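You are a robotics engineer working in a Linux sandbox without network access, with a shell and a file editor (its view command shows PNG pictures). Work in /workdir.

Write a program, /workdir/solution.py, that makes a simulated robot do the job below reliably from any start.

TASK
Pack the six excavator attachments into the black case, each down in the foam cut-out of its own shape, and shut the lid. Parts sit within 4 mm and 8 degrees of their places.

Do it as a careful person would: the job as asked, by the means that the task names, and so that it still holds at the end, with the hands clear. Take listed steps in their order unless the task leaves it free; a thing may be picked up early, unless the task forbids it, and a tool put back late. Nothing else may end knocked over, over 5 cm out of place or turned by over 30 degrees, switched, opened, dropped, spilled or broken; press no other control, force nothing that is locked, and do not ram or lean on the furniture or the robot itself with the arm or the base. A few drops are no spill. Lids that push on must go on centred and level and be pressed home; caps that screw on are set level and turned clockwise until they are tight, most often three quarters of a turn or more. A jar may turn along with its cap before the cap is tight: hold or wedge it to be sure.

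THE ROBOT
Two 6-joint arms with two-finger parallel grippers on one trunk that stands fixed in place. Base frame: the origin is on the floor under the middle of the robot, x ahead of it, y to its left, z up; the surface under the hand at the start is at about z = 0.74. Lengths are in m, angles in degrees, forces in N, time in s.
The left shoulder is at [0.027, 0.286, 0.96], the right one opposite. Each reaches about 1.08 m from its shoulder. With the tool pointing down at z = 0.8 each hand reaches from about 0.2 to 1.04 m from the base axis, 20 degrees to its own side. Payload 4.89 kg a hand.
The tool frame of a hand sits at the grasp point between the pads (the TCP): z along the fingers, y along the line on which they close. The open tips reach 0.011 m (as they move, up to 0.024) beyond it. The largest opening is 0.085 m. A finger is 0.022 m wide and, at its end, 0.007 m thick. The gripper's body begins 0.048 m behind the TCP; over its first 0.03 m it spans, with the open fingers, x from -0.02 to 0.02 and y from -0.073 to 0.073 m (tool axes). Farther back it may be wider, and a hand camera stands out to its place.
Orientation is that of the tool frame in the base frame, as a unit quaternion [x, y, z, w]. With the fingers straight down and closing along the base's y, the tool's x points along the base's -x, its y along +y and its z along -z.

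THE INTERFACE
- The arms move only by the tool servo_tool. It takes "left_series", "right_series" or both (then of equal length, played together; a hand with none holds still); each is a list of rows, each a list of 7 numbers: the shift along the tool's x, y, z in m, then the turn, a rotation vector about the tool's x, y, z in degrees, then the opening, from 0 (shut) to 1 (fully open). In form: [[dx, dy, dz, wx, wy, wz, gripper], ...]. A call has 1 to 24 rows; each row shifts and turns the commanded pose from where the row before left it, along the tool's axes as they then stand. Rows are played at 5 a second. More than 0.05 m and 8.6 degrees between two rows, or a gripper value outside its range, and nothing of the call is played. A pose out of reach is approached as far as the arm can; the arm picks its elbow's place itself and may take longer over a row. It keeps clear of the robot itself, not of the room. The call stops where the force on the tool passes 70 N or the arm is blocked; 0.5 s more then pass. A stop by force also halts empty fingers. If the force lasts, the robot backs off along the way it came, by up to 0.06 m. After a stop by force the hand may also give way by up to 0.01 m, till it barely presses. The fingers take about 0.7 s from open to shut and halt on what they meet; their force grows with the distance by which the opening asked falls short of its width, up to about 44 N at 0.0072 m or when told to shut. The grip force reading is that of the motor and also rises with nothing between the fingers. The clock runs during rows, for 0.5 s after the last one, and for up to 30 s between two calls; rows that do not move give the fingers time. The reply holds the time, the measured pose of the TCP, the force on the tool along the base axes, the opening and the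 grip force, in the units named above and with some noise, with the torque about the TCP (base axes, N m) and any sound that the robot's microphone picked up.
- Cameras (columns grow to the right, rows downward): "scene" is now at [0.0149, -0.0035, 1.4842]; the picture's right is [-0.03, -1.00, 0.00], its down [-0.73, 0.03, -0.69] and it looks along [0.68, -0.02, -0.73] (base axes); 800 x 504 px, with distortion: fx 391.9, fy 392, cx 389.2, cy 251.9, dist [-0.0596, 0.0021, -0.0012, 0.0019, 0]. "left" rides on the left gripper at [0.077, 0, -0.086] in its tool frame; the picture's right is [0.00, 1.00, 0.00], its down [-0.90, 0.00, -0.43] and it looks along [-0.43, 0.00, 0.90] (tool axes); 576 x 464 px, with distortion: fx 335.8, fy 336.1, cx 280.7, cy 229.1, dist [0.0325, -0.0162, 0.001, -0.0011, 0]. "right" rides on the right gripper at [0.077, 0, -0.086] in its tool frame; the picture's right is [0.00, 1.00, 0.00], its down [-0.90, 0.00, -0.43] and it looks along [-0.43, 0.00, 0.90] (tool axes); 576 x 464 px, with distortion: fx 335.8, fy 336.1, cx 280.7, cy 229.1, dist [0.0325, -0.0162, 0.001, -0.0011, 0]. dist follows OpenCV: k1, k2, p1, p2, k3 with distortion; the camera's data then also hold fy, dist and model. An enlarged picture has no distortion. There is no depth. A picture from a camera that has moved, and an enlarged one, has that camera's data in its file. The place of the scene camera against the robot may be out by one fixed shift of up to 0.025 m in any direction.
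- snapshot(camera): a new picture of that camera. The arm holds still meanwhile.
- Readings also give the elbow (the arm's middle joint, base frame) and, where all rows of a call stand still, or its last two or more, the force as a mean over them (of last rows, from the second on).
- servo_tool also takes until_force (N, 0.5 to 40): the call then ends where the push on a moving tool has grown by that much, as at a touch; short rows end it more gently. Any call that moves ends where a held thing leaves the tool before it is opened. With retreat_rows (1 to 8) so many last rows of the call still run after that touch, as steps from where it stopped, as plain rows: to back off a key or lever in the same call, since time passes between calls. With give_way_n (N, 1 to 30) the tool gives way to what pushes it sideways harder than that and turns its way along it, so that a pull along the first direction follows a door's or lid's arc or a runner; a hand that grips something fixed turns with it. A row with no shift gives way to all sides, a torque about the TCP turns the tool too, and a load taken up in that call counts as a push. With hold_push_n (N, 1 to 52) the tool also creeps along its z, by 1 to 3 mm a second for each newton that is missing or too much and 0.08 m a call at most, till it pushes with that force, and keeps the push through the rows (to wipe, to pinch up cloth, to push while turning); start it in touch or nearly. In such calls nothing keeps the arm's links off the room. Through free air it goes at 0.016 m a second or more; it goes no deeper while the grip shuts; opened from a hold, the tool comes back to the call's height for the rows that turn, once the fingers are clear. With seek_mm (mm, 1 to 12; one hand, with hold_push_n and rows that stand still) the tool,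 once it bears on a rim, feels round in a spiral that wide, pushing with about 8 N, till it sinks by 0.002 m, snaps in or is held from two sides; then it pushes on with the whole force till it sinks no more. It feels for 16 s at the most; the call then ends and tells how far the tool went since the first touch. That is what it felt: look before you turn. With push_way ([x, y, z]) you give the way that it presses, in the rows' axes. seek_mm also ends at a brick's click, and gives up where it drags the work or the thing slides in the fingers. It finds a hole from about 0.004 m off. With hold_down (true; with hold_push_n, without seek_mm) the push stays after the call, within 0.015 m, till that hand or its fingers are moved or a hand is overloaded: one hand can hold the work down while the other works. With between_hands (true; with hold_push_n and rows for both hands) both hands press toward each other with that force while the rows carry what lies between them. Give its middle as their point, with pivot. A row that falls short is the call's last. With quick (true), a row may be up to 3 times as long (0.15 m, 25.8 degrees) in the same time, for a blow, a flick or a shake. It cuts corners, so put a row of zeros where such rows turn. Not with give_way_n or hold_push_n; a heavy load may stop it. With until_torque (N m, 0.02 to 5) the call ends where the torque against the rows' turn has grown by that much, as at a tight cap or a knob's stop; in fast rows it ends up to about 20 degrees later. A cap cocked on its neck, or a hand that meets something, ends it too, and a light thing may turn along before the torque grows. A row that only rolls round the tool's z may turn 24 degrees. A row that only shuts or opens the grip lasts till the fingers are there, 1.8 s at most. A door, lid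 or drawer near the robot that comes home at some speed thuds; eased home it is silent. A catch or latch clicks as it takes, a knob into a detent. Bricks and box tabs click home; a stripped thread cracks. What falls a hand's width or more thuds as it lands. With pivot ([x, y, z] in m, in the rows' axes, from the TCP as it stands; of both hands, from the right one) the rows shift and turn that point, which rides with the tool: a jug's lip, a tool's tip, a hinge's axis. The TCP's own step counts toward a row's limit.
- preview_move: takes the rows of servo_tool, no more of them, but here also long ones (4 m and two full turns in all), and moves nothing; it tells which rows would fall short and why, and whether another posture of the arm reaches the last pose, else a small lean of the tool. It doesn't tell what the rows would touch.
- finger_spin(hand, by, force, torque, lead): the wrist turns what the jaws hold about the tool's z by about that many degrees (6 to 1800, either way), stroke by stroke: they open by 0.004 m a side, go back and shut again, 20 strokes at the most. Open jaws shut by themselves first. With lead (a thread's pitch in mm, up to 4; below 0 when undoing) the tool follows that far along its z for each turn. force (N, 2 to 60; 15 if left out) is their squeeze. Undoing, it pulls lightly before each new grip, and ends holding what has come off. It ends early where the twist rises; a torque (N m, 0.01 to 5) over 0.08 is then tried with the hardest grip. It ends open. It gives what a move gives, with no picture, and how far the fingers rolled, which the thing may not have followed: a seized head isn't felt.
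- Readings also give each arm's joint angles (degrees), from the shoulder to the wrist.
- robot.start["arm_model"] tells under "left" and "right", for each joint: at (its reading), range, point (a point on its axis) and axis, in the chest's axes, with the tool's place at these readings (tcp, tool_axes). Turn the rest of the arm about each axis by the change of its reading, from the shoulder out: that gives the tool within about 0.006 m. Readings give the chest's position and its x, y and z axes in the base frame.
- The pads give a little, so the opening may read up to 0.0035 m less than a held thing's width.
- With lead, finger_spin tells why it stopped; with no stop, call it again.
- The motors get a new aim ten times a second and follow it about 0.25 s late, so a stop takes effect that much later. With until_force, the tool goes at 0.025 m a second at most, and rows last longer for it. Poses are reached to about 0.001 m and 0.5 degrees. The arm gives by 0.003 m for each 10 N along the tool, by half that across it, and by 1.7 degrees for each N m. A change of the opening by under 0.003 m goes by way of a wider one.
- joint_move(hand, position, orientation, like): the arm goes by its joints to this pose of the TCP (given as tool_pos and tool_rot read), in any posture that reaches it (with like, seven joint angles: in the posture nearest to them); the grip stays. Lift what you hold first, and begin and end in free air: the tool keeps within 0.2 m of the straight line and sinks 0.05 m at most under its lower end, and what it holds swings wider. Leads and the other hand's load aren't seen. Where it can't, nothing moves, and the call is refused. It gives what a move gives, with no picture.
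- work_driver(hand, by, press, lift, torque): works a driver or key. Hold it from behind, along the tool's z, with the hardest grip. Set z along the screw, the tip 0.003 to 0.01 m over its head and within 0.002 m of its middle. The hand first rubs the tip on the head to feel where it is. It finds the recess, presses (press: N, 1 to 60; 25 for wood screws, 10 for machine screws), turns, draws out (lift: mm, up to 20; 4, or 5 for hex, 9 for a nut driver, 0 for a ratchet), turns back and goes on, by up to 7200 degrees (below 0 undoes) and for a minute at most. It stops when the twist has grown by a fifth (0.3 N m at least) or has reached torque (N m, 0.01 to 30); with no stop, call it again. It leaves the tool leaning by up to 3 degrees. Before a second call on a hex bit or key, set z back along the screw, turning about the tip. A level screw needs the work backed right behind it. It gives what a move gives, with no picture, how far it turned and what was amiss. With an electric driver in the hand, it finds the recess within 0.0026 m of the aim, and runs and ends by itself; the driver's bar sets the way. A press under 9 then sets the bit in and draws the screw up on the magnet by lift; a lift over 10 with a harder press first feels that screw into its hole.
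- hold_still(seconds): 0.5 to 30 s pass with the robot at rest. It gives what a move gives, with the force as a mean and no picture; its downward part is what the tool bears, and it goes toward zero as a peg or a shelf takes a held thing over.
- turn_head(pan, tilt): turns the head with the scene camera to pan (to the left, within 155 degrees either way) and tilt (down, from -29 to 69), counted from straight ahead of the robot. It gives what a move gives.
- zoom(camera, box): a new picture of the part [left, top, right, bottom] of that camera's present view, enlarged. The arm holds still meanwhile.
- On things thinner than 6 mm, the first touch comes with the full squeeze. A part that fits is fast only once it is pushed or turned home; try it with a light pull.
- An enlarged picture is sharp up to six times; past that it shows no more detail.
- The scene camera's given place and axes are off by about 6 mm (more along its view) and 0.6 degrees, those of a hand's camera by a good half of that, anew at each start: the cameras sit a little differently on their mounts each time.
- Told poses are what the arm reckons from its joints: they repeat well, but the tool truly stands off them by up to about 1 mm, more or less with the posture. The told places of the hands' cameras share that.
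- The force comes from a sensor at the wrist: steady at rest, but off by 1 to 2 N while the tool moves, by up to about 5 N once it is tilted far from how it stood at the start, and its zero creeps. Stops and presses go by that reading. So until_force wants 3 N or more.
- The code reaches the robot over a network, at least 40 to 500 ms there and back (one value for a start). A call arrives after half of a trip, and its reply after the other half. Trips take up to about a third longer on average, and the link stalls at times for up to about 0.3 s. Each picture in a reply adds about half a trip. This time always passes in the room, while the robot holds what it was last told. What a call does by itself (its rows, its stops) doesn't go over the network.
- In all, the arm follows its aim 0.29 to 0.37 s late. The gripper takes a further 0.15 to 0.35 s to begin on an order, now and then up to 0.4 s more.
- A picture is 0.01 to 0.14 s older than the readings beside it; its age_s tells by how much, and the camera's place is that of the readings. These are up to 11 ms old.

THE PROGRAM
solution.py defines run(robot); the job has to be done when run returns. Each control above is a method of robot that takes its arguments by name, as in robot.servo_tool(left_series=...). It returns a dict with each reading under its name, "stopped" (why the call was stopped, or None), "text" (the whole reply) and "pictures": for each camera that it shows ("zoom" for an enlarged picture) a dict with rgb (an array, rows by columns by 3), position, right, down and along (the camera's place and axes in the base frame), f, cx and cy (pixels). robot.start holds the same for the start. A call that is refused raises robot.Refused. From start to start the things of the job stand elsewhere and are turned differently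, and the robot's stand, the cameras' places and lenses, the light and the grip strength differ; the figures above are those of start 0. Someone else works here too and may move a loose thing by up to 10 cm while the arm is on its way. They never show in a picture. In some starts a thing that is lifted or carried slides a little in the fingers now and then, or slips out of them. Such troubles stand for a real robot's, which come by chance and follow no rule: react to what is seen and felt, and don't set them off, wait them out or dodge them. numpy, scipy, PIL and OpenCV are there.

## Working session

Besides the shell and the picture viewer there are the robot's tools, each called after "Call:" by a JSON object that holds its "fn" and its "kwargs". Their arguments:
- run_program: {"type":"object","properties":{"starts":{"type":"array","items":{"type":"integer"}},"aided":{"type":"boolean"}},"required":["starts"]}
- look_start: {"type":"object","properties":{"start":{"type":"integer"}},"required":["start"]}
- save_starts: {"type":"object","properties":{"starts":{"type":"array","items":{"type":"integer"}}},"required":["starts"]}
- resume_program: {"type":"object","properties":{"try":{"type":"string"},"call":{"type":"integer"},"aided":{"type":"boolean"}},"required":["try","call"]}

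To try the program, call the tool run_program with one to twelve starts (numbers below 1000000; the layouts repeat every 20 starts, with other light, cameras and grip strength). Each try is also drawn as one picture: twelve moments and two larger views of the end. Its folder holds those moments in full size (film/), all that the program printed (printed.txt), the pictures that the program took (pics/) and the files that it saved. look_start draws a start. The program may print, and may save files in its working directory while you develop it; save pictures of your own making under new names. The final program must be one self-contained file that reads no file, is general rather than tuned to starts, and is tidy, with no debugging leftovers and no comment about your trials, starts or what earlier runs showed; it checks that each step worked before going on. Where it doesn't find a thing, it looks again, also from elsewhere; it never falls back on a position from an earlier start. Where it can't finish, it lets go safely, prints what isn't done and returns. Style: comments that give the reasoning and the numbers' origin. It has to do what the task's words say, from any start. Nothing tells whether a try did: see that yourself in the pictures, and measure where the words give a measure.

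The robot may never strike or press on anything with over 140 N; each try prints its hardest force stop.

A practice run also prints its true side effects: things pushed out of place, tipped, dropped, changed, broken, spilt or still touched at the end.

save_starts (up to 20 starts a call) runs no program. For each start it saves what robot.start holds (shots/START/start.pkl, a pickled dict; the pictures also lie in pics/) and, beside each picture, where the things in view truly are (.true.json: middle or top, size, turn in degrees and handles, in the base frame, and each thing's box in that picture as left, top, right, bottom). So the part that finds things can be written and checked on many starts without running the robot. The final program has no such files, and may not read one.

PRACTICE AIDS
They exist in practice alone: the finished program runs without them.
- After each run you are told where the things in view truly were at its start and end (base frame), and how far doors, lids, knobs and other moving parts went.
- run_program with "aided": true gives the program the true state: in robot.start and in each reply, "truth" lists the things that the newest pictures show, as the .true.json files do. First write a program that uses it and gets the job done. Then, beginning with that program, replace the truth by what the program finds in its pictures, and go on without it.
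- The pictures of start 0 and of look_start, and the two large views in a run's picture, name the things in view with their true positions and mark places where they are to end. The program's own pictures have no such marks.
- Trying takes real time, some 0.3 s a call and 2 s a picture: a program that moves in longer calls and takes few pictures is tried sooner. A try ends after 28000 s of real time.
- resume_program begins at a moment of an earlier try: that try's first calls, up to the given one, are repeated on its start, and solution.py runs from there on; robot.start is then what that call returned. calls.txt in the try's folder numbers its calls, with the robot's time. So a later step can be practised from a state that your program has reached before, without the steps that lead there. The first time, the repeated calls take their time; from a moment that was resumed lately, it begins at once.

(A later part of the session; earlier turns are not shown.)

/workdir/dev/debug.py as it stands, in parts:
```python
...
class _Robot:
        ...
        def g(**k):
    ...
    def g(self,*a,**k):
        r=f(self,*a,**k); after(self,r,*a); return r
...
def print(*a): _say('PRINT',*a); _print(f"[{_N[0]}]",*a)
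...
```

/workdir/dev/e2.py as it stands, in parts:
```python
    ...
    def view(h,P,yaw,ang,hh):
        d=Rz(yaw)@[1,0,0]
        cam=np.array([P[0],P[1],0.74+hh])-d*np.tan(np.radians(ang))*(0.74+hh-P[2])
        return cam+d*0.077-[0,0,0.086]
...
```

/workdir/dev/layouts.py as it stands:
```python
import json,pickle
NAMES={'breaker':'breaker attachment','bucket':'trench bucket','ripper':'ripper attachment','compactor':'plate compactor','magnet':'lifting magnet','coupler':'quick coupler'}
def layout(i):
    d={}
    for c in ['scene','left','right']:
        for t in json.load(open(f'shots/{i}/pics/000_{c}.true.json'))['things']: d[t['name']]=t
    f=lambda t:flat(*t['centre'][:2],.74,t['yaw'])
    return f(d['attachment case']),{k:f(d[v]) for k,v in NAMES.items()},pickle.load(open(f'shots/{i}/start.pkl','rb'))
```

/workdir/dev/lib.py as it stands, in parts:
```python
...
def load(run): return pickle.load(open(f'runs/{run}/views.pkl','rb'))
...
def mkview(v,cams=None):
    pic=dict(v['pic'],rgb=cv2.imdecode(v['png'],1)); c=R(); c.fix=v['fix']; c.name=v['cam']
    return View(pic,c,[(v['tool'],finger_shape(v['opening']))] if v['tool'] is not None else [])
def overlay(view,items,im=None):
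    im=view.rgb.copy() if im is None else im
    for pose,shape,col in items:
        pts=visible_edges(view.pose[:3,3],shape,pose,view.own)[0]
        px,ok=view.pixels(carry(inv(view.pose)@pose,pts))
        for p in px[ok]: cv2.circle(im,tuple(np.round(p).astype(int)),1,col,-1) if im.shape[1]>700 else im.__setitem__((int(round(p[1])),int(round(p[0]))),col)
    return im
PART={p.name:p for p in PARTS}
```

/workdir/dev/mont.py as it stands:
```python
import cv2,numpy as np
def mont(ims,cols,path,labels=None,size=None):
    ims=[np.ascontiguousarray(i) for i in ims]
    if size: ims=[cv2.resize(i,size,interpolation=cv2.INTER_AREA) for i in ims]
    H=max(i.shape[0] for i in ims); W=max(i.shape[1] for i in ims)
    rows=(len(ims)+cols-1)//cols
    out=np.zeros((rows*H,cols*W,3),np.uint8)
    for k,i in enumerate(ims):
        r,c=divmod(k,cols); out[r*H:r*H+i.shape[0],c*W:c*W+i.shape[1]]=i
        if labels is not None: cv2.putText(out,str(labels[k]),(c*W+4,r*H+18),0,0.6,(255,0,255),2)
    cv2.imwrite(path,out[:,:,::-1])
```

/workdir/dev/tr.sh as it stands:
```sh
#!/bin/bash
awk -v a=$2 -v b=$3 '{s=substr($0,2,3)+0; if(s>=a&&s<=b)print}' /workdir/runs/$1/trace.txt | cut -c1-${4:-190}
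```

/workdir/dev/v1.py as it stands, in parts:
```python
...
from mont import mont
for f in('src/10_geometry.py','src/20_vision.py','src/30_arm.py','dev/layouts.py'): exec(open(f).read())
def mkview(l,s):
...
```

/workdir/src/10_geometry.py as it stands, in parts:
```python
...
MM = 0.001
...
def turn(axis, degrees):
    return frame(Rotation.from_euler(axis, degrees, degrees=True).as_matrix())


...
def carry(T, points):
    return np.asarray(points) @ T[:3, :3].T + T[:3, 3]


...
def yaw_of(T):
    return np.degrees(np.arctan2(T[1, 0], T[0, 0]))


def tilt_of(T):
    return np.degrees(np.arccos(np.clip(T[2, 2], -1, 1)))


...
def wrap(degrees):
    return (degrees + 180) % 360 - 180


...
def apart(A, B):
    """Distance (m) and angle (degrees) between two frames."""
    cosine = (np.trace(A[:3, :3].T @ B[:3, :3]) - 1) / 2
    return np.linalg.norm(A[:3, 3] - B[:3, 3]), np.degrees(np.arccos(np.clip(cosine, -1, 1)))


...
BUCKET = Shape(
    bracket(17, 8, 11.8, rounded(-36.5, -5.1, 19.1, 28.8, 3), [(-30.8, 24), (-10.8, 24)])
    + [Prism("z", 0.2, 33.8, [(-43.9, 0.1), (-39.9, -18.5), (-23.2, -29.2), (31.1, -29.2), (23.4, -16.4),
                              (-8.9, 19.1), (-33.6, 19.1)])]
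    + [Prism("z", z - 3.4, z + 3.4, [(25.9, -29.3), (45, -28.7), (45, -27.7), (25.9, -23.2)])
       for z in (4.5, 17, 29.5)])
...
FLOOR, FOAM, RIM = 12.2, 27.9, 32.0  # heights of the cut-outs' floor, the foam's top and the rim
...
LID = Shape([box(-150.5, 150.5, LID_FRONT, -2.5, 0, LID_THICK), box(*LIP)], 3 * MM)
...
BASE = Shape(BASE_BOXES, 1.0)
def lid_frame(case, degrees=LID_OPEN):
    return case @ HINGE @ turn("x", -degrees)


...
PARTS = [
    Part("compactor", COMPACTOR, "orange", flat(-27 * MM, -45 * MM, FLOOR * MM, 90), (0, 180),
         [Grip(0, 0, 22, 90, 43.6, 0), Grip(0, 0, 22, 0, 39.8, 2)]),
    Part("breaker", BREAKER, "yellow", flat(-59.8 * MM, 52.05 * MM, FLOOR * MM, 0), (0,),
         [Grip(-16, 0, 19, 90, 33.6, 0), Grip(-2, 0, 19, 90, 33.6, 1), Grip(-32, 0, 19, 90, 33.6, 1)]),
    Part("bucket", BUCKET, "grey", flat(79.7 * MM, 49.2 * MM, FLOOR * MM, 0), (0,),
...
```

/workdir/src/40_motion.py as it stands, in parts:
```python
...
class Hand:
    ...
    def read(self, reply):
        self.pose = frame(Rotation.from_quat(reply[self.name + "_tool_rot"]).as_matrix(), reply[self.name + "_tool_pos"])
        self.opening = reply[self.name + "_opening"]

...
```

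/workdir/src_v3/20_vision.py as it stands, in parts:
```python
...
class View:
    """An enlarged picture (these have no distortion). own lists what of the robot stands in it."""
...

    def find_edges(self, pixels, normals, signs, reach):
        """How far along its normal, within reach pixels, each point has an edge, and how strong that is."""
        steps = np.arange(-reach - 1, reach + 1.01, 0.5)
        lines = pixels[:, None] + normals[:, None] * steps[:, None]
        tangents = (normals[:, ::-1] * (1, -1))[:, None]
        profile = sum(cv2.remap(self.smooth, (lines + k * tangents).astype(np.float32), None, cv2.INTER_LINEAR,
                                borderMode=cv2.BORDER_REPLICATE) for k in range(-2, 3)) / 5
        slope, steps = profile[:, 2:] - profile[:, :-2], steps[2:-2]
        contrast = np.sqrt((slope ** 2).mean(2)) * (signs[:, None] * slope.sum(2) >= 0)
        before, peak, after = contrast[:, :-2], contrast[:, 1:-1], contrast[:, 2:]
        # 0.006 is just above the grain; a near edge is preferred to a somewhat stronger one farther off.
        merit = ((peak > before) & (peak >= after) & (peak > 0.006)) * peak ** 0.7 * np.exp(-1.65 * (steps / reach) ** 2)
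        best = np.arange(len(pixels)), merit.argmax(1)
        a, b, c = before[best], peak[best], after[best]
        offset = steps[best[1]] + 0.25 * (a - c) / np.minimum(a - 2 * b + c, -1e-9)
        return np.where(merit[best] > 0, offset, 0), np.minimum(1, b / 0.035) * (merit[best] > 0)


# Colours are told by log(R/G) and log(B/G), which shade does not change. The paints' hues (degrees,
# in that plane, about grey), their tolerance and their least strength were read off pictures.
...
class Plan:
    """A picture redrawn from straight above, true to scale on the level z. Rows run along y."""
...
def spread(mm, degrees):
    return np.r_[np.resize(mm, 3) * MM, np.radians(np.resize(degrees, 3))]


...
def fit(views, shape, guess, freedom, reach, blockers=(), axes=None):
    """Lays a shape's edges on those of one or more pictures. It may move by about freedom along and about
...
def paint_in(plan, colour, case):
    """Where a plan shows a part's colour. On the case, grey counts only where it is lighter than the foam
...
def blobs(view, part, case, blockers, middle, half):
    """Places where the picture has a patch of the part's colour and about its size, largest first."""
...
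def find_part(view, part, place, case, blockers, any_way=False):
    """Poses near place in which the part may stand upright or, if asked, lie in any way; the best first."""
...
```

```bash
cd /workdir && dev/tr.sh 015_start47 76 100 230 | grep -v "   servo" ; dev/tr.sh 015_start47 176 190 230
```

```text
[ 77  198.3] CHOOSE bucket ('left', 0, 1.3, '(692.3 208.7 779.0 yaw 135.0 tilt 0.0)', '(668.7 -118.1 791.2 yaw -175.3 tilt 0.0)', False)
[ 81  208.8] view 22 left
[ 81  208.8]   sight 22 magnet (571.0 170.4 739.8 yaw 12.2 tilt 0.1) 1.27/0.73 None
[ 81  208.8]   AGAIN bucket ('(680.4 219.4 739.8 yaw 134.2 tilt 0.3)', 0, [680.0, 220.0, 757.0]) None
[ 81  208.8] CHOOSE bucket ('left', 0, -0.7, '(691.2 208.4 778.8 yaw 134.2 tilt 0.3)', '(668.7 -118.1 791.2 yaw -175.3 tilt 0.0)', False)
[ 84  213.9] view 23 left
[ 84  213.9]   fit take bucket sup 0.79 n 555 (680.7 219.5 739.6 yaw 134.3 tilt 0.8) moved [-0.2 -0.3 -0.2 0.2 0.8 0.1]
[ 85  216.2]   ROUTE n 4 cost 0.6 top 824
[ 88  225.2] PRINT Setback: the bucket slipped out
[ 90  229.9] view 24 left
[ 90  229.9]   fit best_fit foam sup 0.86 n 1336 (728.4 -63.8 740.5 yaw -175.4 tilt 0.2) moved [-1.8 -2.1 0.5 0.2 0.1 -0.0]
[ 90  229.9]   fit best_fit foam sup 0.10 n 1267 (690.0 -46.0 742.0 yaw -150.8 tilt 0.1) moved [-1.5 1.9 2.0 -0.1 0.1 0.5]
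[ 90  229.9]   fit best_fit foam sup 0.16 n 821 (870.0 -40.1 744.1 yaw -164.4 tilt 0.1) moved [1.0 0.9 4.1 0.1 -0.0 -1.1]
[ 90  229.9]   follow [0.3 -0.3 0.4 0.1 0.1 -0.1] n 4 sup 0.86
[ 90  229.9]   fit seated compactor sup 0.80 n 752 (752.3 -16.6 755.4 yaw -85.2 tilt 0.1) moved [-0.0 0.7 2.8 -0.2 0.1 0.2]
[ 90  229.9]   fit seated compactor sup 0.79 n 736 (751.7 -16.8 752.6 yaw -85.2 tilt 0.1) moved [0.1 0.1 0.0 -0.0 0.0 0.2]
[ 90  229.9] SEATED compactor [0.1 0.1 0.0 -0.0 0.0 0.2] None goal (752.0 -17.0 752.2 yaw -85.3 tilt 0.0)
[ 90  229.9]   fit seated breaker sup 0.78 n 744 (792.8 -110.9 753.8 yaw -175.0 tilt 1.3) moved [-0.6 0.2 1.0 1.1 0.5 0.4]
[ 90  229.9]   fit seated breaker sup 0.77 n 738 (792.5 -110.7 752.8 yaw -175.2 tilt 0.1) moved [-0.4 -0.1 0.0 0.0 0.0 0.2]
[ 90  229.9] SEATED breaker [-0.4 -0.1 0.0 0.0 0.0 0.2] None goal (792.6 -111.0 752.2 yaw -175.3 tilt 0.0)
[ 90  229.9]   fit seated bucket sup 0.14 n 134 (652.9 -119.2 752.5 yaw -175.8 tilt 0.5) moved [-0.0 -0.0 -0.1 0.3 0.1 -0.4]
[ 90  229.9] SEATED bucket False None goal (653.3 -119.5 752.2 yaw -175.3 tilt 0.0)
[ 91  229.9] view 25 scene
[ 91  229.9]   sight 25 bucket (656.6 82.5 739.9 yaw -174.3 tilt 0.2) 1.20/0.66 None
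[ 91  229.9] CHOOSE bucket ('left', 1, 5.7, '(671.8 92.6 782.3 yaw 138.0 tilt 0.2)', '(668.7 -109.6 794.6 yaw 137.0 tilt 0.0)', False)
[ 94  238.3] view 26 left
[ 94  238.3] PRINT Setback: the bucket is not where it was
[ 96  243.7] view 27 left
[ 96  243.7]   fit best_fit foam sup 0.82 n 1620 (728.6 -63.9 740.0 yaw -175.4 tilt 0.1) moved [1.2 0.7 0.0 -0.1 -0.1 -0.0]
[ 96  243.7]   fit best_fit foam sup 0.14 n 1129 (869.1 -40.4 740.6 yaw -163.5 tilt 0.4) moved [1.1 -2.0 0.6 0.3 -0.1 -0.2]
[ 96  243.7]   fit best_fit foam sup 0.19 n 1576 (742.3 -46.8 737.9 yaw -155.6 tilt 0.3) moved [2.9 0.6 -2.1 0.2 -0.3 -0.3]
[ 96  243.7]   follow [0.1 -0.1 0.0 -0.1 -0.0 -0.0] n 4 sup 0.82
[ 96  243.7]   fit seated compactor sup 0.78 n 722 (751.8 -16.8 753.5 yaw -85.2 tilt 1.2) moved [-0.0 -0.1 1.2 -0.7 -1.0 0.1]
[ 96  243.7]   fit seated compactor sup 0.78 n 718 (751.9 -16.7 752.3 yaw -85.3 tilt 0.1) moved [-0.2 -0.0 0.0 -0.0 -0.0 0.1]
[ 96  243.7] SEATED compactor [-0.2 -0.0 0.0 -0.0 -0.0 0.1] None goal (752.0 -17.0 752.2 yaw -85.3 tilt 0.0)
[ 96  243.7]   fit seated breaker sup 0.78 n 748 (792.9 -110.2 753.5 yaw -175.6 tilt 1.1) moved [-0.5 -0.7 1.4 1.2 -0.0 -0.2]
[ 96  243.7]   fit seated breaker sup 0.79 n 738 (792.8 -110.6 752.1 yaw -175.5 tilt 0.1) moved [-0.4 -0.3 0.0 0.0 0.0 -0.1]
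[ 96  243.7] SEATED breaker [-0.4 -0.3 0.0 0.0 0.0 -0.1] None goal (792.6 -111.0 752.2 yaw -175.3 tilt 0.0)
[ 96  243.7]   fit seated bucket sup 0.20 n 375 (653.2 -117.6 750.5 yaw -175.3 tilt 1.8) moved [-0.2 -1.8 -1.7 1.5 -1.0 0.1]
[ 96  243.7] SEATED bucket False None goal (653.3 -119.5 752.2 yaw -175.3 tilt 0.0)
[ 97  243.7] view 28 scene
[ 97  243.7]   sight 28 bucket (656.6 82.6 739.9 yaw -174.3 tilt 0.2) 1.21/0.66 None
[ 97  243.7] CHOOSE ripper ('right', 1, 15.0, '(567.0 -277.5 784.9 yaw -93.3 tilt 25.0)', '(586.8 -390.7 785.0 yaw 178.7 tilt 25.0)', True)
[176  448.1]    servo left 16 uf 5 pos [0.6854, -0.0115, 0.8044] F [0.4, -0.6, -2.6] op 0.0216 41.9 stopped in row 16 (left hand): the force on the tool changed by as much as  
[176  448.1] INSERTED magnet tool z 804.4 nominal 803.3
[177  449.8]    servo left 4 uf None pos [0.6854, -0.0114, 0.8044] F [-0.1, 0.0, -0.1] op 0.0299 0.1  
[178  451.2]    servo left 4 uf None pos [0.6853, -0.0116, 0.8445] F [0.3, 0.2, -1.1] op 0.0299 0.0  
[179  451.2] view 49 left
[179  451.2]   follow [-0.6 -0.3 -0.1 -0.0 -0.1 -0.0] n 1 sup 0.81
[179  451.2]   fit seated magnet sup 0.85 n 252 (684.2 -12.1 752.4 yaw -174.8 tilt 0.4) moved [0.8 -0.1 0.3 0.4 0.2 0.5]
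[179  451.2]   fit seated magnet sup 0.85 n 252 (684.2 -12.0 752.2 yaw -175.1 tilt 0.1) moved [0.7 -0.2 0.0 0.0 0.0 0.3]
[179  451.2] SEATED magnet [0.7 -0.2 0.0 0.0 0.0 0.3] None goal (684.4 -12.5 752.2 yaw -175.3 tilt 0.0)
[179  451.2] CHOOSE bucket ('left', 1, 5.7, '(671.8 92.6 782.3 yaw 138.0 tilt 0.2)', '(668.7 -109.6 794.6 yaw 137.0 tilt 0.0)', False)
[180  453.7]    servo left 4 uf None pos [0.6853, -0.0116, 0.8443] F [0.1, -0.1, -1.1] op 0.0621 0.1  
[181  455.2]    servo left 4 uf None pos [0.6731, 0.0927, 0.8377] F [0.7, 0.2, -0.4] op 0.0621 0.0  
[182  455.2] view 50 left
[182  455.2] PRINT Setback: the bucket is not where it was
[183  459.4]    servo left 13 uf None pos [0.7806, 0.024, 1.006] F [0.4, 0.2, -0.4] op 0.0621 0.1  
[184  459.4] view 51 left
[184  459.4]   fit best_fit foam sup 0.81 n 1531 (728.4 -64.0 740.2 yaw -175.3 tilt 0.2) moved [-1.8 -1.9 0.2 -0.2 0.0 -0.0]
[184  459.4]   fit best_fit foam sup 0.18 n 1380 (715.3 -53.8 736.0 yaw -162.9 tilt 1.2) moved [1.1 5.7 -4.0 1.2 -0.2 0.5]
[184  459.4]   fit best_fit foam sup 0.13 n 1350 (724.7 3.4 735.4 yaw 174.2 tilt 0.6) moved [1.3 5.8 -4.6 0.0 0.6 1.5]
[184  459.4]   follow [0.3 0.0 0.2 -0.1 0.0 -0.0] n 4 sup 0.81
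[184  459.4]   fit seated compactor sup 0.79 n 722 (751.6 -17.0 753.5 yaw -85.2 tilt 1.2) moved [-0.1 -0.1 1.0 -0.8 -1.0 0.1]
[184  459.4]   fit seated compactor sup 0.79 n 718 (751.7 -16.8 752.5 yaw -85.2 tilt 0.1) moved [-0.2 0.1 0.0 -0.0 -0.0 0.1]
[184  459.4] SEATED compactor [-0.2 0.1 0.0 -0.0 -0.0 0.1] None goal (752.0 -17.0 752.2 yaw -85.3 tilt 0.0)
[184  459.4]   fit seated breaker sup 0.78 n 743 (792.8 -110.6 753.3 yaw -175.0 tilt 1.1) moved [-0.6 -0.5 1.0 1.1 0.5 0.3]
[184  459.4]   fit seated breaker sup 0.79 n 738 (792.6 -110.7 752.3 yaw -175.3 tilt 0.1) moved [-0.4 -0.3 0.0 0.0 0.0 0.1]
[184  459.4] SEATED breaker [-0.4 -0.3 0.0 0.0 0.0 0.1] None goal (792.6 -111.0 752.2 yaw -175.3 tilt 0.0)
[184  459.4]   fit seated bucket sup 0.16 n 375 (653.1 -119.5 752.2 yaw -179.3 tilt 0.6) moved [-0.2 -0.1 -0.1 0.4 0.5 -3.9]
[184  459.4] SEATED bucket False None goal (653.3 -119.5 752.2 yaw -175.3 tilt 0.0)
[184  459.4]   fit seated ripper sup 0.79 n 575 (820.6 -16.5 753.6 yaw -85.2 tilt 0.4) moved [-1.1 0.7 1.1 -0.0 0.2 0.1]
[184  459.4]   fit seated ripper sup 0.78 n 572 (820.6 -17.1 752.5 yaw -85.2 tilt 0.1) moved [-0.5 0.7 0.0 -0.0 -0.0 0.2]
[184  459.4] SEATED ripper [-0.5 0.7 0.0 -0.0 -0.0 0.2] None goal (820.3 -17.6 752.2 yaw -85.3 tilt 0.0)
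[184  459.4]   fit seated coupler sup 0.84 n 307 (611.4 -27.2 752.2 yaw -85.8 tilt 1.0) moved [0.7 0.5 -0.3 -0.7 -0.8 -0.5]
[184  459.4]   fit seated coupler sup 0.87 n 311 (612.0 -26.6 752.5 yaw -85.9 tilt 0.1) moved [0.1 1.1 -0.0 -0.0 -0.0 -0.6]
[184  459.4] SEATED coupler [0.1 1.1 -0.0 -0.0 -0.0 -0.6] None goal (611.2 -26.6 752.2 yaw -85.3 tilt 0.0)
[184  459.4]   fit seated magnet sup 0.76 n 258 (683.2 -12.4 752.6 yaw -175.6 tilt 1.0) moved [0.8 -0.1 0.1 0.6 -0.9 -0.2]
[184  459.4]   fit seated magnet sup 0.77 n 258 (683.6 -12.1 752.5 yaw -175.5 tilt 0.1) moved [0.5 -0.4 0.0 0.0 -0.0 -0.1]
[184  459.4] SEATED magnet [0.5 -0.4 0.0 0.0 -0.0 -0.1] None goal (684.4 -12.5 752.2 yaw -175.3 tilt 0.0)
[185  459.4] view 52 scene
[185  459.4]   sight 52 bucket (656.7 82.6 739.9 yaw -174.2 tilt 0.2) 1.20/0.66 None
[185  459.4] CHOOSE bucket ('left', 1, 5.7, '(671.9 92.6 782.3 yaw 138.1 tilt 0.2)', '(668.7 -109.6 794.6 yaw 137.0 tilt 0.0)', False)
[186  465.4]    servo left 13 uf None pos [0.6723, 0.094, 0.8367] F [0.7, 0.6, -1.6] op 0.0621 0.2  
[187  465.4] view 53 left
[187  465.4] PRINT Setback: the bucket is not where it was
[188  469.2]    servo left 13 uf None pos [0.7813, 0.024, 1.0062] F [1.0, 1.8, 0.8] op 0.0621 0.1  
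[189  469.2] view 54 left
[189  469.2]   fit best_fit foam sup 0.83 n 1534 (728.6 -64.1 740.1 yaw -175.3 tilt 0.2) moved [-2.0 -1.8 0.1 -0.2 -0.0 -0.0]
[189  469.2]   fit best_fit foam sup 0.16 n 1396 (715.5 -52.8 736.8 yaw -162.7 tilt 1.4) moved [0.7 4.8 -3.2 1.4 0.1 0.7]
[189  469.2]   fit best_fit foam sup 0.12 n 1351 (725.1 4.9 736.7 yaw 174.3 tilt 0.6) moved [1.1 4.3 -3.3 0.5 0.2 1.6]
[189  469.2]   follow [0.2 0.1 0.1 -0.1 -0.0 -0.0] n 4 sup 0.83
[189  469.2]   fit seated compactor sup 0.77 n 722 (751.8 -16.9 753.6 yaw -85.2 tilt 1.2) moved [-0.2 -0.0 1.2 -0.8 -1.0 0.1]
[189  469.2]   fit seated compactor sup 0.79 n 718 (751.9 -16.9 752.4 yaw -85.3 tilt 0.1) moved [-0.2 0.0 0.0 -0.1 -0.0 0.1]
[189  469.2] SEATED compactor [-0.2 0.0 0.0 -0.1 -0.0 0.1] None goal (752.0 -17.0 752.2 yaw -85.3 tilt 0.0)
[189  469.2]   fit seated breaker sup 0.79 n 744 (792.9 -110.8 753.1 yaw -175.3 tilt 1.1) moved [-0.5 -0.4 0.9 1.2 0.2 0.1]
[189  469.2]   fit seated breaker sup 0.80 n 738 (792.7 -110.8 752.2 yaw -175.3 tilt 0.1) moved [-0.4 -0.4 0.0 0.0 -0.0 0.0]
[189  469.2] SEATED breaker [-0.4 -0.4 0.0 0.0 -0.0 0.0] None goal (792.6 -111.0 752.2 yaw -175.3 tilt 0.0)
[189  469.2]   fit seated bucket sup 0.17 n 377 (652.2 -119.2 752.5 yaw -179.0 tilt 1.6) moved [0.9 -0.5 0.2 0.6 1.6 -3.7]
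[189  469.2] SEATED bucket False None goal (653.3 -119.5 752.2 yaw -175.3 tilt 0.0)
[189  469.2]   fit seated ripper sup 0.78 n 579 (821.0 -16.3 754.0 yaw -85.3 tilt 0.6) moved [-1.4 0.9 1.7 0.4 0.3 0.0]
[189  469.2]   fit seated ripper sup 0.79 n 572 (820.8 -17.1 752.4 yaw -85.2 tilt 0.1) moved [-0.6 0.7 0.0 -0.0 -0.0 0.1]
[189  469.2] SEATED ripper [-0.6 0.7 0.0 -0.0 -0.0 0.1] None goal (820.3 -17.6 752.2 yaw -85.3 tilt 0.0)
[189  469.2]   fit seated coupler sup 0.89 n 308 (612.1 -27.2 752.3 yaw -85.4 tilt 0.7) moved [0.6 1.0 -0.2 -0.0 -0.8 -0.0]
[189  469.2]   fit seated coupler sup 0.89 n 311 (612.3 -26.7 752.5 yaw -85.7 tilt 0.1) moved [0.1 1.2 -0.0 -0.0 -0.0 -0.4]
[189  469.2] SEATED coupler [0.1 1.2 -0.0 -0.0 -0.0 -0.4] None goal (611.2 -26.6 752.2 yaw -85.3 tilt 0.0)
[189  469.2]   fit seated magnet sup 0.78 n 258 (683.5 -12.3 752.7 yaw -175.9 tilt 0.9) moved [0.7 -0.4 0.2 0.6 -0.7 -0.6]
[189  469.2]   fit seated magnet sup 0.79 n 258 (683.7 -12.1 752.5 yaw -175.6 tilt 0.1) moved [0.5 -0.5 0.0 0.0 -0.0 -0.3]
[189  469.2] SEATED magnet [0.5 -0.5 0.0 0.0 -0.0 -0.3] None goal (684.4 -12.5 752.2 yaw -175.3 tilt 0.0)
[190  469.2] view 55 scene
[190  469.2]   sight 55 bucket (656.7 82.6 739.9 yaw -174.3 tilt 0.2) 1.21/0.66 None
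[190  469.2] CHOOSE bucket ('left', 1, 5.7, '(671.9 92.6 782.3 yaw 138.0 tilt 0.2)', '(668.7 -109.6 794.6 yaw 137.0 tilt 0.0)', False)
```

```bash
cd /workdir && dev/tr.sh 015_start48 132 156 200; grep -h -i "thud\|heard" runs/015_*/trace.txt | cut -c1-220
```

```text
[132  341.3]    servo left 3 uf 6 pos [0.6081, 0.3304, 0.7908] F [1.0, -1.0, 1.0] op 0.0364 0.0  
[133  341.3] view 37 left
[133  341.3]   fit take magnet sup 0.82 n 327 (607.7 330.7 739.8 yaw 4.8 tilt 0.2) moved [0.5 0.1 -0.2 -0.0 -0.1 1.1]
[134  343.9]    servo left 4 uf None pos [0.6081, 0.3303, 0.7909] F [0.9, -1.1, 0.9] op 0.0216 33.8  
[134  343.9]   ROUTE n 5 cost 0.6 top 839
[135  348.1]    servo left 4 uf None pos [0.6078, 0.3302, 0.811] F [0.3, -0.1, -3.3] op 0.0216 33.8  
[136  350.4]    servo left 14 uf None pos [0.6723, 0.2307, 0.8276] F [0.9, -0.6, 0.0] op 0.0 24.0 stopped in row 9 (left hand): the held thing left the tool; the commanded p 
[137  351.8]    servo left 3 uf None pos [0.6721, 0.2312, 0.8682] F [0.9, -0.4, -0.8] op 0.0 24.3  
[137  351.8] PRINT Setback: the magnet slipped out
[138  355.9]    servo left 16 uf None pos [0.7712, 0.1599, 1.0072] F [1.8, -0.8, 0.2] op 0.0 24.2  
[139  355.9] view 38 left
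[139  355.9]   fit best_fit foam sup 0.91 n 1451 (720.1 71.5 740.2 yaw 169.4 tilt 0.1) moved [-2.2 -3.2 0.2 -0.0 -0.1 -0.0]
[139  355.9]   fit best_fit foam sup 0.15 n 1022 (861.1 46.7 735.4 yaw 177.1 tilt 0.6) moved [0.2 1.0 -4.6 0.5 -0.3 -0.3]
[139  355.9]   fit best_fit foam sup 0.11 n 1387 (583.3 94.8 739.9 yaw -166.2 tilt 1.3) moved [2.9 3.3 -0.1 -0.1 -1.3 0.3]
[139  355.9]   follow [-0.6 -0.9 0.2 -0.0 -0.0 -0.0] n 4 sup 0.91
[139  355.9]   fit seated compactor sup 0.80 n 727 (755.2 110.3 753.8 yaw -100.2 tilt 0.6) moved [0.4 0.4 1.5 -0.1 -0.6 0.4]
[139  355.9]   fit seated compactor sup 0.79 n 722 (755.0 110.0 752.4 yaw -100.2 tilt 0.1) moved [0.8 0.3 0.0 -0.0 -0.0 0.4]
[139  355.9] SEATED compactor [0.8 0.3 0.0 -0.0 -0.0 0.4] None goal (754.2 110.0 752.2 yaw -100.6 tilt 0.0)
[139  355.9]   fit seated breaker sup 0.85 n 713 (770.0 9.6 753.4 yaw 170.4 tilt 0.5) moved [-0.6 -0.4 1.1 -0.2 0.5 1.0]
[139  355.9]   fit seated breaker sup 0.84 n 707 (769.7 8.7 752.3 yaw 170.0 tilt 0.1) moved [-0.4 0.5 0.0 0.0 0.0 0.6]
[139  355.9] SEATED breaker [-0.4 0.5 0.0 0.0 0.0 0.6] None goal (768.6 8.6 752.2 yaw 169.4 tilt 0.0)
[139  355.9]   fit seated bucket sup 0.86 n 294 (632.9 37.8 752.5 yaw 169.0 tilt 0.6) moved [-0.1 -0.1 0.1 0.6 -0.1 -0.4]
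[139  355.9]   fit seated bucket sup 0.87 n 294 (633.0 38.2 752.4 yaw 169.1 tilt 0.1) moved [-0.2 -0.5 -0.0 0.0 -0.0 -0.4]
[139  355.9] SEATED bucket [-0.2 -0.5 -0.0 0.0 -0.0 -0.4] None goal (632.0 37.0 752.2 yaw 169.4 tilt 0.0)
[139  355.9]   fit seated ripper sup 0.91 n 584 (820.8 92.8 752.7 yaw -100.6 tilt 0.2) moved [-0.6 0.0 0.4 -0.1 0.0 -0.0]
[139  355.9]   fit seated ripper sup 0.91 n 582 (820.9 92.6 752.3 yaw -100.6 tilt 0.1) moved [-0.4 0.1 0.0 -0.0 -0.0 -0.0]
[139  355.9] SEATED ripper [-0.4 0.1 0.0 -0.0 -0.0 -0.0] None goal (820.0 91.4 752.2 yaw -100.6 tilt 0.0)
[139  355.9]   fit seated coupler sup 0.85 n 300 (616.7 138.0 752.4 yaw -100.8 tilt 0.6) moved [0.4 0.3 -0.1 -0.5 -0.1 -0.2]
[139  355.9]   fit seated coupler sup 0.85 n 300 (617.1 138.1 752.5 yaw -100.8 tilt 0.1) moved [0.3 0.6 0.0 -0.0 -0.0 -0.2]
[139  355.9] SEATED coupler [0.3 0.6 0.0 -0.0 -0.0 -0.2] None goal (615.8 137.7 752.2 yaw -100.6 tilt 0.0)
[139  355.9]   fit seated magnet sup 0.43 n 257 (692.2 134.1 751.9 yaw 169.4 tilt 2.2) moved [-1.1 -1.4 -0.5 -2.1 0.3 0.0]
[139  355.9] SEATED magnet False None goal (690.2 132.1 752.2 yaw 169.4 tilt 0.0)
[140  355.9] view 39 scene
[140  355.9]   sight 39 magnet (630.4 292.8 739.9 yaw -4.9 tilt 0.1) 1.41/0.88 None
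[140  355.9] CHOOSE magnet ('left', 0, 0.8, '(630.4 292.8 790.9 yaw 175.1 tilt 0.1)', '(690.2 132.1 803.3 yaw 169.4 tilt 0.0)', False)
[141  360.7]    servo left 4 uf None pos [0.7713, 0.1599, 1.0073] F [1.3, -0.5, -0.4] op 0.036 0.1  
[142  365.2]    servo left 18 uf None pos [0.6305, 0.2925, 0.8466] F [0.9, -0.4, 0.3] op 0.036 0.1  
[143  365.2] view 40 left
[143  365.2]   AGAIN magnet ('(631.5 293.4 740.1 yaw -2.1 tilt 0.3)', 0, [632.0, 293.0, 762.0]) None
[143  365.2] CHOOSE magnet ('left', 0, -1.2, '(631.7 293.5 791.2 yaw 177.9 tilt 0.3)', '(690.2 132.1 803.3 yaw 169.4 tilt 0.0)', False)
[144  367.7]    servo left 2 uf None pos [0.6328, 0.2937, 0.8467] F [1.0, -0.5, 0.5] op 0.036 0.1  
[145  371.0]    servo left 3 uf 6 pos [0.6317, 0.2937, 0.7919] F [0.3, -0.2, 0.6] op 0.036 0.0  
[146  371.0] view 41 left
[146  371.0]   fit take magnet sup 0.01 n 327 (631.2 293.3 740.0 yaw -2.1 tilt 0.2) moved [-0.3 -0.1 -0.1 0.0 -0.0 0.0]
[147  372.7]    servo left 3 uf None pos [0.6324, 0.2935, 0.847] F [0.1, -0.2, 0.3] op 0.036 0.0  
[147  372.7] PRINT Setback: the magnet could not be gripped
[147  372.7] CHOOSE magnet ('left', 0, 0.0, '(631.7 293.5 791.2 yaw 177.9 tilt 0.3)', '(690.2 132.1 803.3 yaw 169.4 tilt 0.0)', False)
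[148  374.7]    servo left 2 uf None pos [0.6324, 0.2935, 0.8468] F [-0.1, 0.2, 0.0] op 0.036 0.0  
[149  374.7] view 42 left
[149  374.7]   sight 42 magnet (727.3 292.7 739.7 yaw -2.3 tilt 0.1) 1.35/0.79 None
[149  374.7]   AGAIN magnet ('(727.3 292.7 739.7 yaw -2.3 tilt 0.1)', 0, [727.0, 293.0, 761.0]) None
[149  374.7] CHOOSE magnet ('left', 0, 2.0, '(727.2 292.6 790.7 yaw 177.7 tilt 0.1)', '(690.2 132.1 803.3 yaw 169.4 tilt 0.0)', False)
[150  377.2]    servo left 3 uf None pos [0.7274, 0.2931, 0.8465] F [0.6, -0.6, 1.0] op 0.036 0.0  
[151  377.2] view 43 left
[151  377.2]   AGAIN magnet ('(727.0 292.4 739.9 yaw -1.4 tilt 0.3)', 0, [727.0, 292.0, 761.0]) None
[151  377.2] CHOOSE magnet ('left', 0, 0.0, '(727.2 292.4 791.0 yaw 178.6 tilt 0.3)', '(690.2 132.1 803.3 yaw 169.4 tilt 0.0)', False)
[152  379.5]    servo left 2 uf None pos [0.7276, 0.2932, 0.8468] F [0.4, -0.5, 0.4] op 0.036 0.1  
[153  382.8]    servo left 3 uf 6 pos [0.7275, 0.2933, 0.7912] F [0.2, -0.5, 1.1] op 0.036 0.1  
[154  382.8] view 44 left
[154  382.8]   fit take magnet sup 0.84 n 327 (727.1 292.6 739.8 yaw -0.9 tilt 0.3) moved [0.1 0.2 -0.1 -0.1 -0.1 0.5]
[155  385.3]    servo left 4 uf None pos [0.7276, 0.2932, 0.7914] F [0.4, -1.1, 1.3] op 0.022 33.5  
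[155  385.3]   ROUTE n 5 cost 0.5 top 838
[156  389.8]    servo left 4 uf None pos [0.7274, 0.2925, 0.8117] F [0.7, -0.2, -2.8] op 0.022 33.9  
```

```bash
cd /workdir && cat > dev/a1.py <<'E'
exec(open('dev/lib.py').read())
d=load('015_start47'); ims=[]
for i in (26,50):
    v=d['views'][i]; view=mkview(v); print(i,[(f[0],round(f[3],2),f[4]) for f in v['fits']][:14])
    ims+=[view.rgb,overlay(view,[(f[2],BUCKET,(255,0,0)) for f in v['fits'][:1]]+[(f[1],BUCKET,(0,255,0)) for f in v['fits'][:1]])]
mont(ims,2,'tmp/v.png')
E
python3 dev/a1.py
```

```text
26 [('bucket', np.float64(0.52), 536), ('bucket', np.float64(0.52), 536), ('bucket', np.float64(0.52), 536), ('bucket', np.float64(0.25), 546), ('bucket', np.float64(0.15), 603), ('bucket', np.float64(0.15), 586), ('bucket', np.float64(0.17), 476), ('bucket', np.float64(0.18), 461), ('bucket', np.float64(0.12), 618), ('bucket', np.float64(0.11), 382), ('bucket', np.float64(0.12), 352), ('bucket', np.float64(0.12), 381), ('bucket', np.float64(0.12), 357), ('bucket', np.float64(0.11), 321)]
50 [('bucket', np.float64(0.51), 533), ('bucket', np.float64(0.51), 533), ('bucket', np.float64(0.52), 534), ('bucket', np.float64(0.19), 590), ('bucket', np.float64(0.19), 602), ('bucket', np.float64(0.19), 468), ('bucket', np.float64(0.09), 531), ('bucket', np.float64(0.12), 595), ('bucket', np.float64(0.13), 383), ('bucket', np.float64(0.12), 392)]
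```

View /workdir/tmp/v.png

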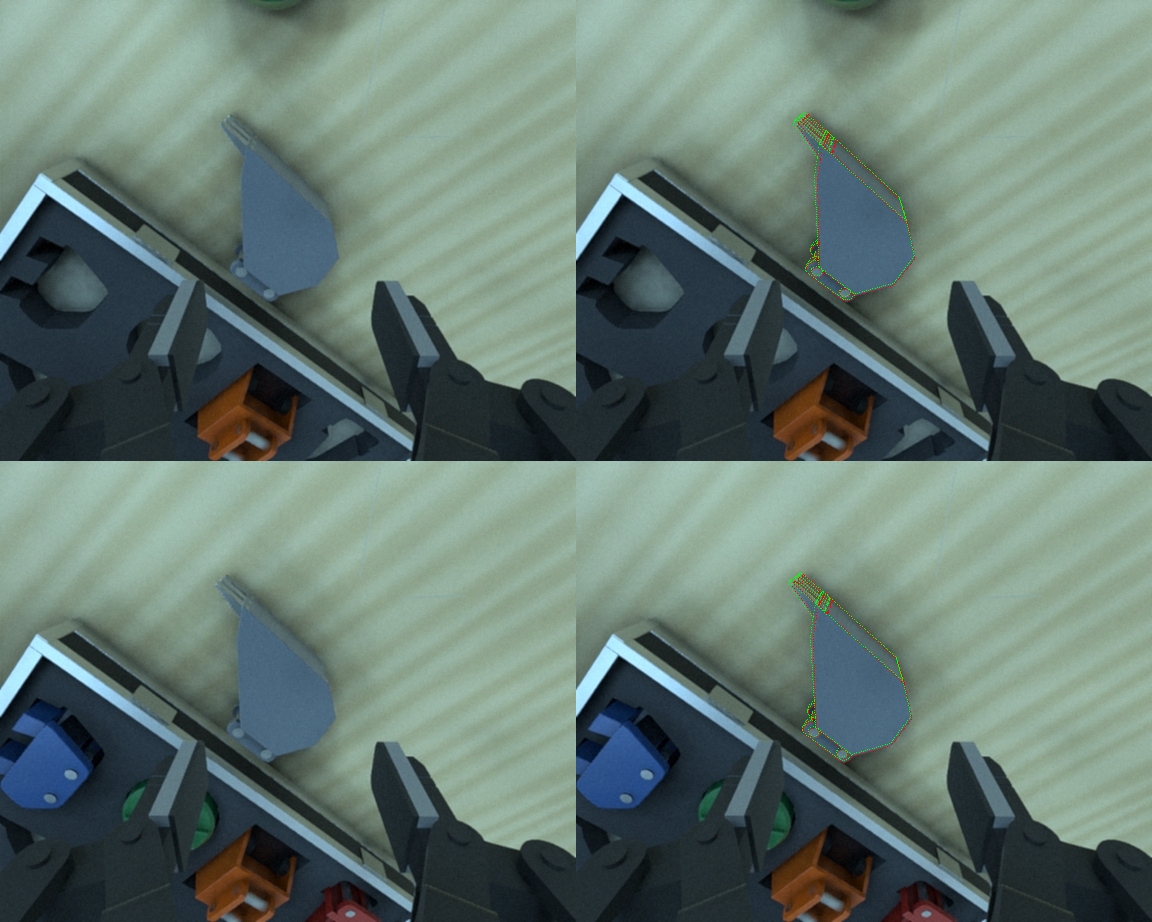

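```bash
cd /workdir && cat > dev/a2.py <<'E'
exec(open('dev/lib.py').read())
import inspect,os
src=open('src/20_vision.py').read(); a=src.index('    def find_edges'); b=src.index('# Colours are told')
SC=[0.035]
exec('class V2:\n'+src[a:b].replace('b / 0.035','b / SC[0]')); View.find_edges=V2.find_edges
rows=[]
for run in sys.argv[2:]:
    d=load(run)
    for vi,v in enumerate(d['views'][:110]):
        if v['case'] is None or not v['fits']: continue
        view=None
        for p in PARTS:
            fs=[f for f in v['fits'] if f[0]==p.name and f[4]>60]
            if not fs: continue
            t=v['truth'].get(NAMES[p.name])
            fs.sort(key=lambda f:-f[3]); keep=[]
            def diff(A,B):
                dd=np.linalg.norm(carry(A,p.shape.middle)-carry(B,p.shape.middle))
                return dd,(np.degrees(np.arccos(np.clip(A[:3,2]@B[:3,2],-1,1))) if p.name=='magnet' else min(apart(A,B@turn('z',k))[1] for k in p.turns))
            for f in fs:
                if all(diff(f[2],g[2])[0]>.007 or diff(f[2],g[2])[1]>15 for g in keep): keep.append(f)
                if len(keep)==3: break
            for k,f in enumerate(keep):
                if f[3]<.25: continue
                if t:
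                    dd=np.linalg.norm(carry(f[2],p.shape.middle)-t['centre']); dt=abs(tilt_of(f[2])-t['tilt']); dy=0 if p.name=='magnet' or t['tilt']>60 else min(abs(wrap(yaw_of(f[2])+s-t['yaw'])) for s in p.turns)
                    lab=1 if k==0 and dd<.004 and dt<6 and dy<6 else 0 if dd>.012 or dt>18 or dy>18 else None
                    if v['cam']=='scene' and lab==0 and k==0: lab=None
                else: lab=(1 if f[3]>.5 else None) if k==0 else (0 if keep[0][3]>.5 else None)
                if lab is None: continue
                view=view or mkview(v); pk=v['packed'] if isinstance(v['packed'],dict) else {}
                bl=[(lid_frame(v['case']),LID),(v['case'],BASE)]+[(T,PART[n].shape) for n,T in {**v['where'],**{n:v['case']@T for n,T in pk.items()}}.items() if n!=p.name]
                s=[]
                for SC[0] in (.035,.027,.02,.015): s.append(fit([view],p.shape,f[2],spread(.05,.05),MM,bl).support)
                rows.append((run,vi,v['cam'],p.name,lab,f[3],f[4],s))
    print(run,len(rows),flush=True)
pickle.dump(rows,open(f'tmp/sup{sys.argv[1]}.pkl','wb'))
E
(python3 dev/a2.py 1 $(cd runs; ls -d 009* 015*) > tmp/o1 2>&1 & python3 dev/a2.py 2 $(cd runs; ls -d 010* 014*) > tmp/o2 2>&1; wait); tail -n 2 tmp/o1 tmp/o2
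cat > dev/a3.py <<'E'
import pickle,numpy as np
R=sum([pickle.load(open(f'tmp/sup{k}.pkl','rb')) for k in(1,2)],[])
np.set_printoptions(precision=2,linewidth=200)
for cam in('hand','scene'):
  for n in ['bucket','compactor','breaker','ripper','coupler','magnet']:
    T,F=(np.array([r[7] for r in R if r[3]==n and r[4]==l and (r[2]=='scene')==(cam=='scene') and r[6]>150]) for l in(1,0))
    if len(T) and len(F): print(cam,n,len(T),len(F),'true2%',np.percentile(T,2,0),'10%',np.percentile(T,10,0),'50%',np.percentile(T,50,0),'| false90%',np.percentile(F,90,0),'98%',np.percentile(F,98,0))
E
python3 dev/a3.py
```

```text
==> tmp/o1 <==
015_start48 358
015_start58 398

==> tmp/o2 <==
014_start6 831
014_start9 891
hand bucket 140 35 true2% [0.52 0.61 0.69 0.74] 10% [0.71 0.76 0.81 0.83] 50% [0.85 0.88 0.91 0.93] | false90% [0.63 0.65 0.67 0.68] 98% [0.74 0.74 0.75 0.75]
hand compactor 144 8 true2% [0.68 0.69 0.71 0.71] 10% [0.72 0.74 0.76 0.77] 50% [0.81 0.83 0.85 0.85] | false90% [0.53 0.55 0.56 0.57] 98% [0.58 0.6  0.62 0.63]
hand breaker 155 59 true2% [0.76 0.79 0.81 0.83] 10% [0.8  0.83 0.85 0.86] 50% [0.85 0.88 0.89 0.91] | false90% [0.79 0.83 0.84 0.85] 98% [0.85 0.88 0.91 0.93]
hand ripper 163 152 true2% [0.74 0.79 0.81 0.82] 10% [0.79 0.83 0.85 0.86] 50% [0.85 0.89 0.92 0.94] | false90% [0.58 0.6  0.64 0.66] 98% [0.64 0.66 0.68 0.71]
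hand coupler 121 24 true2% [0.75 0.79 0.8  0.81] 10% [0.8  0.83 0.86 0.87] 50% [0.88 0.91 0.93 0.94] | false90% [0.46 0.49 0.52 0.55] 98% [0.57 0.6  0.64 0.66]
hand magnet 186 13 true2% [0.71 0.76 0.78 0.8 ] 10% [0.75 0.8  0.84 0.86] 50% [0.83 0.87 0.9  0.92] | false90% [0.57 0.61 0.65 0.67] 98% [0.66 0.69 0.71 0.71]
scene bucket 10 22 true2% [0.65 0.7  0.72 0.73] 10% [0.67 0.7  0.72 0.73] 50% [0.68 0.71 0.72 0.73] | false90% [0.64 0.67 0.69 0.71] 98% [0.67 0.69 0.71 0.73]
scene compactor 1 3 true2% [0.78 0.79 0.8  0.8 ] 10% [0.78 0.79 0.8  0.8 ] 50% [0.78 0.79 0.8  0.8 ] | false90% [0.54 0.56 0.57 0.58] 98% [0.54 0.56 0.57 0.58]
scene breaker 1 8 true2% [0.8  0.82 0.84 0.84] 10% [0.8  0.82 0.84 0.84] 50% [0.8  0.82 0.84 0.84] | false90% [0.65 0.67 0.68 0.69] 98% [0.69 0.71 0.72 0.73]
scene ripper 1 22 true2% [0.69 0.73 0.76 0.78] 10% [0.69 0.73 0.76 0.78] 50% [0.69 0.73 0.76 0.78] | false90% [0.58 0.6  0.61 0.62] 98% [0.63 0.65 0.67 0.69]
scene magnet 1 2 true2% [0.88 0.89 0.89 0.9 ] 10% [0.88 0.89 0.89 0.9 ] 50% [0.88 0.89 0.89 0.9 ] | false90% [0.85 0.86 0.86 0.87] 98% [0.87 0.88 0.88 0.89]
```

```bash
cd /workdir && cat > dev/a1.py <<'E'
exec(open('dev/lib.py').read())
d=load('015_start47'); ims=[]
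for i in (26,50,22,24):
    v=d['views'][i]; view=mkview(v); case=v['case']; lid=[(lid_frame(case),LID)]; m=np.array([.657,.083])
    plan=Plan(view,m,.2,case[2,3]+FOAM*MM,2.5*MM,lid); mask=paint_in(plan,'grey',case)
    b=blobs(view,PART['bucket'],case,lid,m,.2); print(i,view.wood,np.round(b,3).tolist(), plan.tone[80,80], [ (round(f.merit,2),round(f.support,2)) for p in b[:4] for f in find_part(view,PART['bucket'],p,case,lid)[:1]])
    ims+=[cv2.resize(plan.rgb,(400,400)),cv2.resize(np.dstack([mask*255,mask*255,plan.known*128]).astype(np.uint8),(400,400),interpolation=0)]
mont(ims,4,'tmp/v.png')
E
python3 dev/a1.py
```

```text
26 [ 0.11 -0.26  5.2 ] [[0.64, 0.097], [0.727, 0.078], [0.605, 0.147]] [-0.42015491  0.45807005 -0.54603977] [(np.float64(0.74), np.float64(0.33)), (np.float64(0.5), np.float64(0.18)), (np.float64(0.53), np.float64(0.13))]
50 [ 0.11 -0.26  5.2 ] [[0.64, 0.096], [0.728, 0.077]] [-0.41338097  0.45470596 -0.52717133] [(np.float64(0.61), np.float64(0.18)), (np.float64(0.51), np.float64(0.18))]
22 [ 0.11 -0.26  5.2 ] [[0.696, 0.233], [0.609, 0.185], [0.752, 0.097], [0.627, 0.086]] [-0.2743033   0.13937212 -0.31719799] [(np.float64(0.82), np.float64(0.74)), (np.float64(0.45), np.float64(0.09)), (np.float64(0.23), np.float64(0.05)), (np.float64(0.05), np.float64(0.04))]
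24 [ 0.11 -0.26  5.2 ] [[0.741, 0.079], [0.556, -0.049], [0.639, 0.063], [0.692, -0.013], [0.487, 0.014], [0.831, 0.0], [0.674, -0.106]] [-0.41603123  0.43471695 -0.49951954] [(np.float64(0.6), np.float64(0.17)), (np.float64(0.68), np.float64(0.28)), (np.float64(0.66), np.float64(0.24)), (np.float64(0.74), np.float64(0.37))]
```

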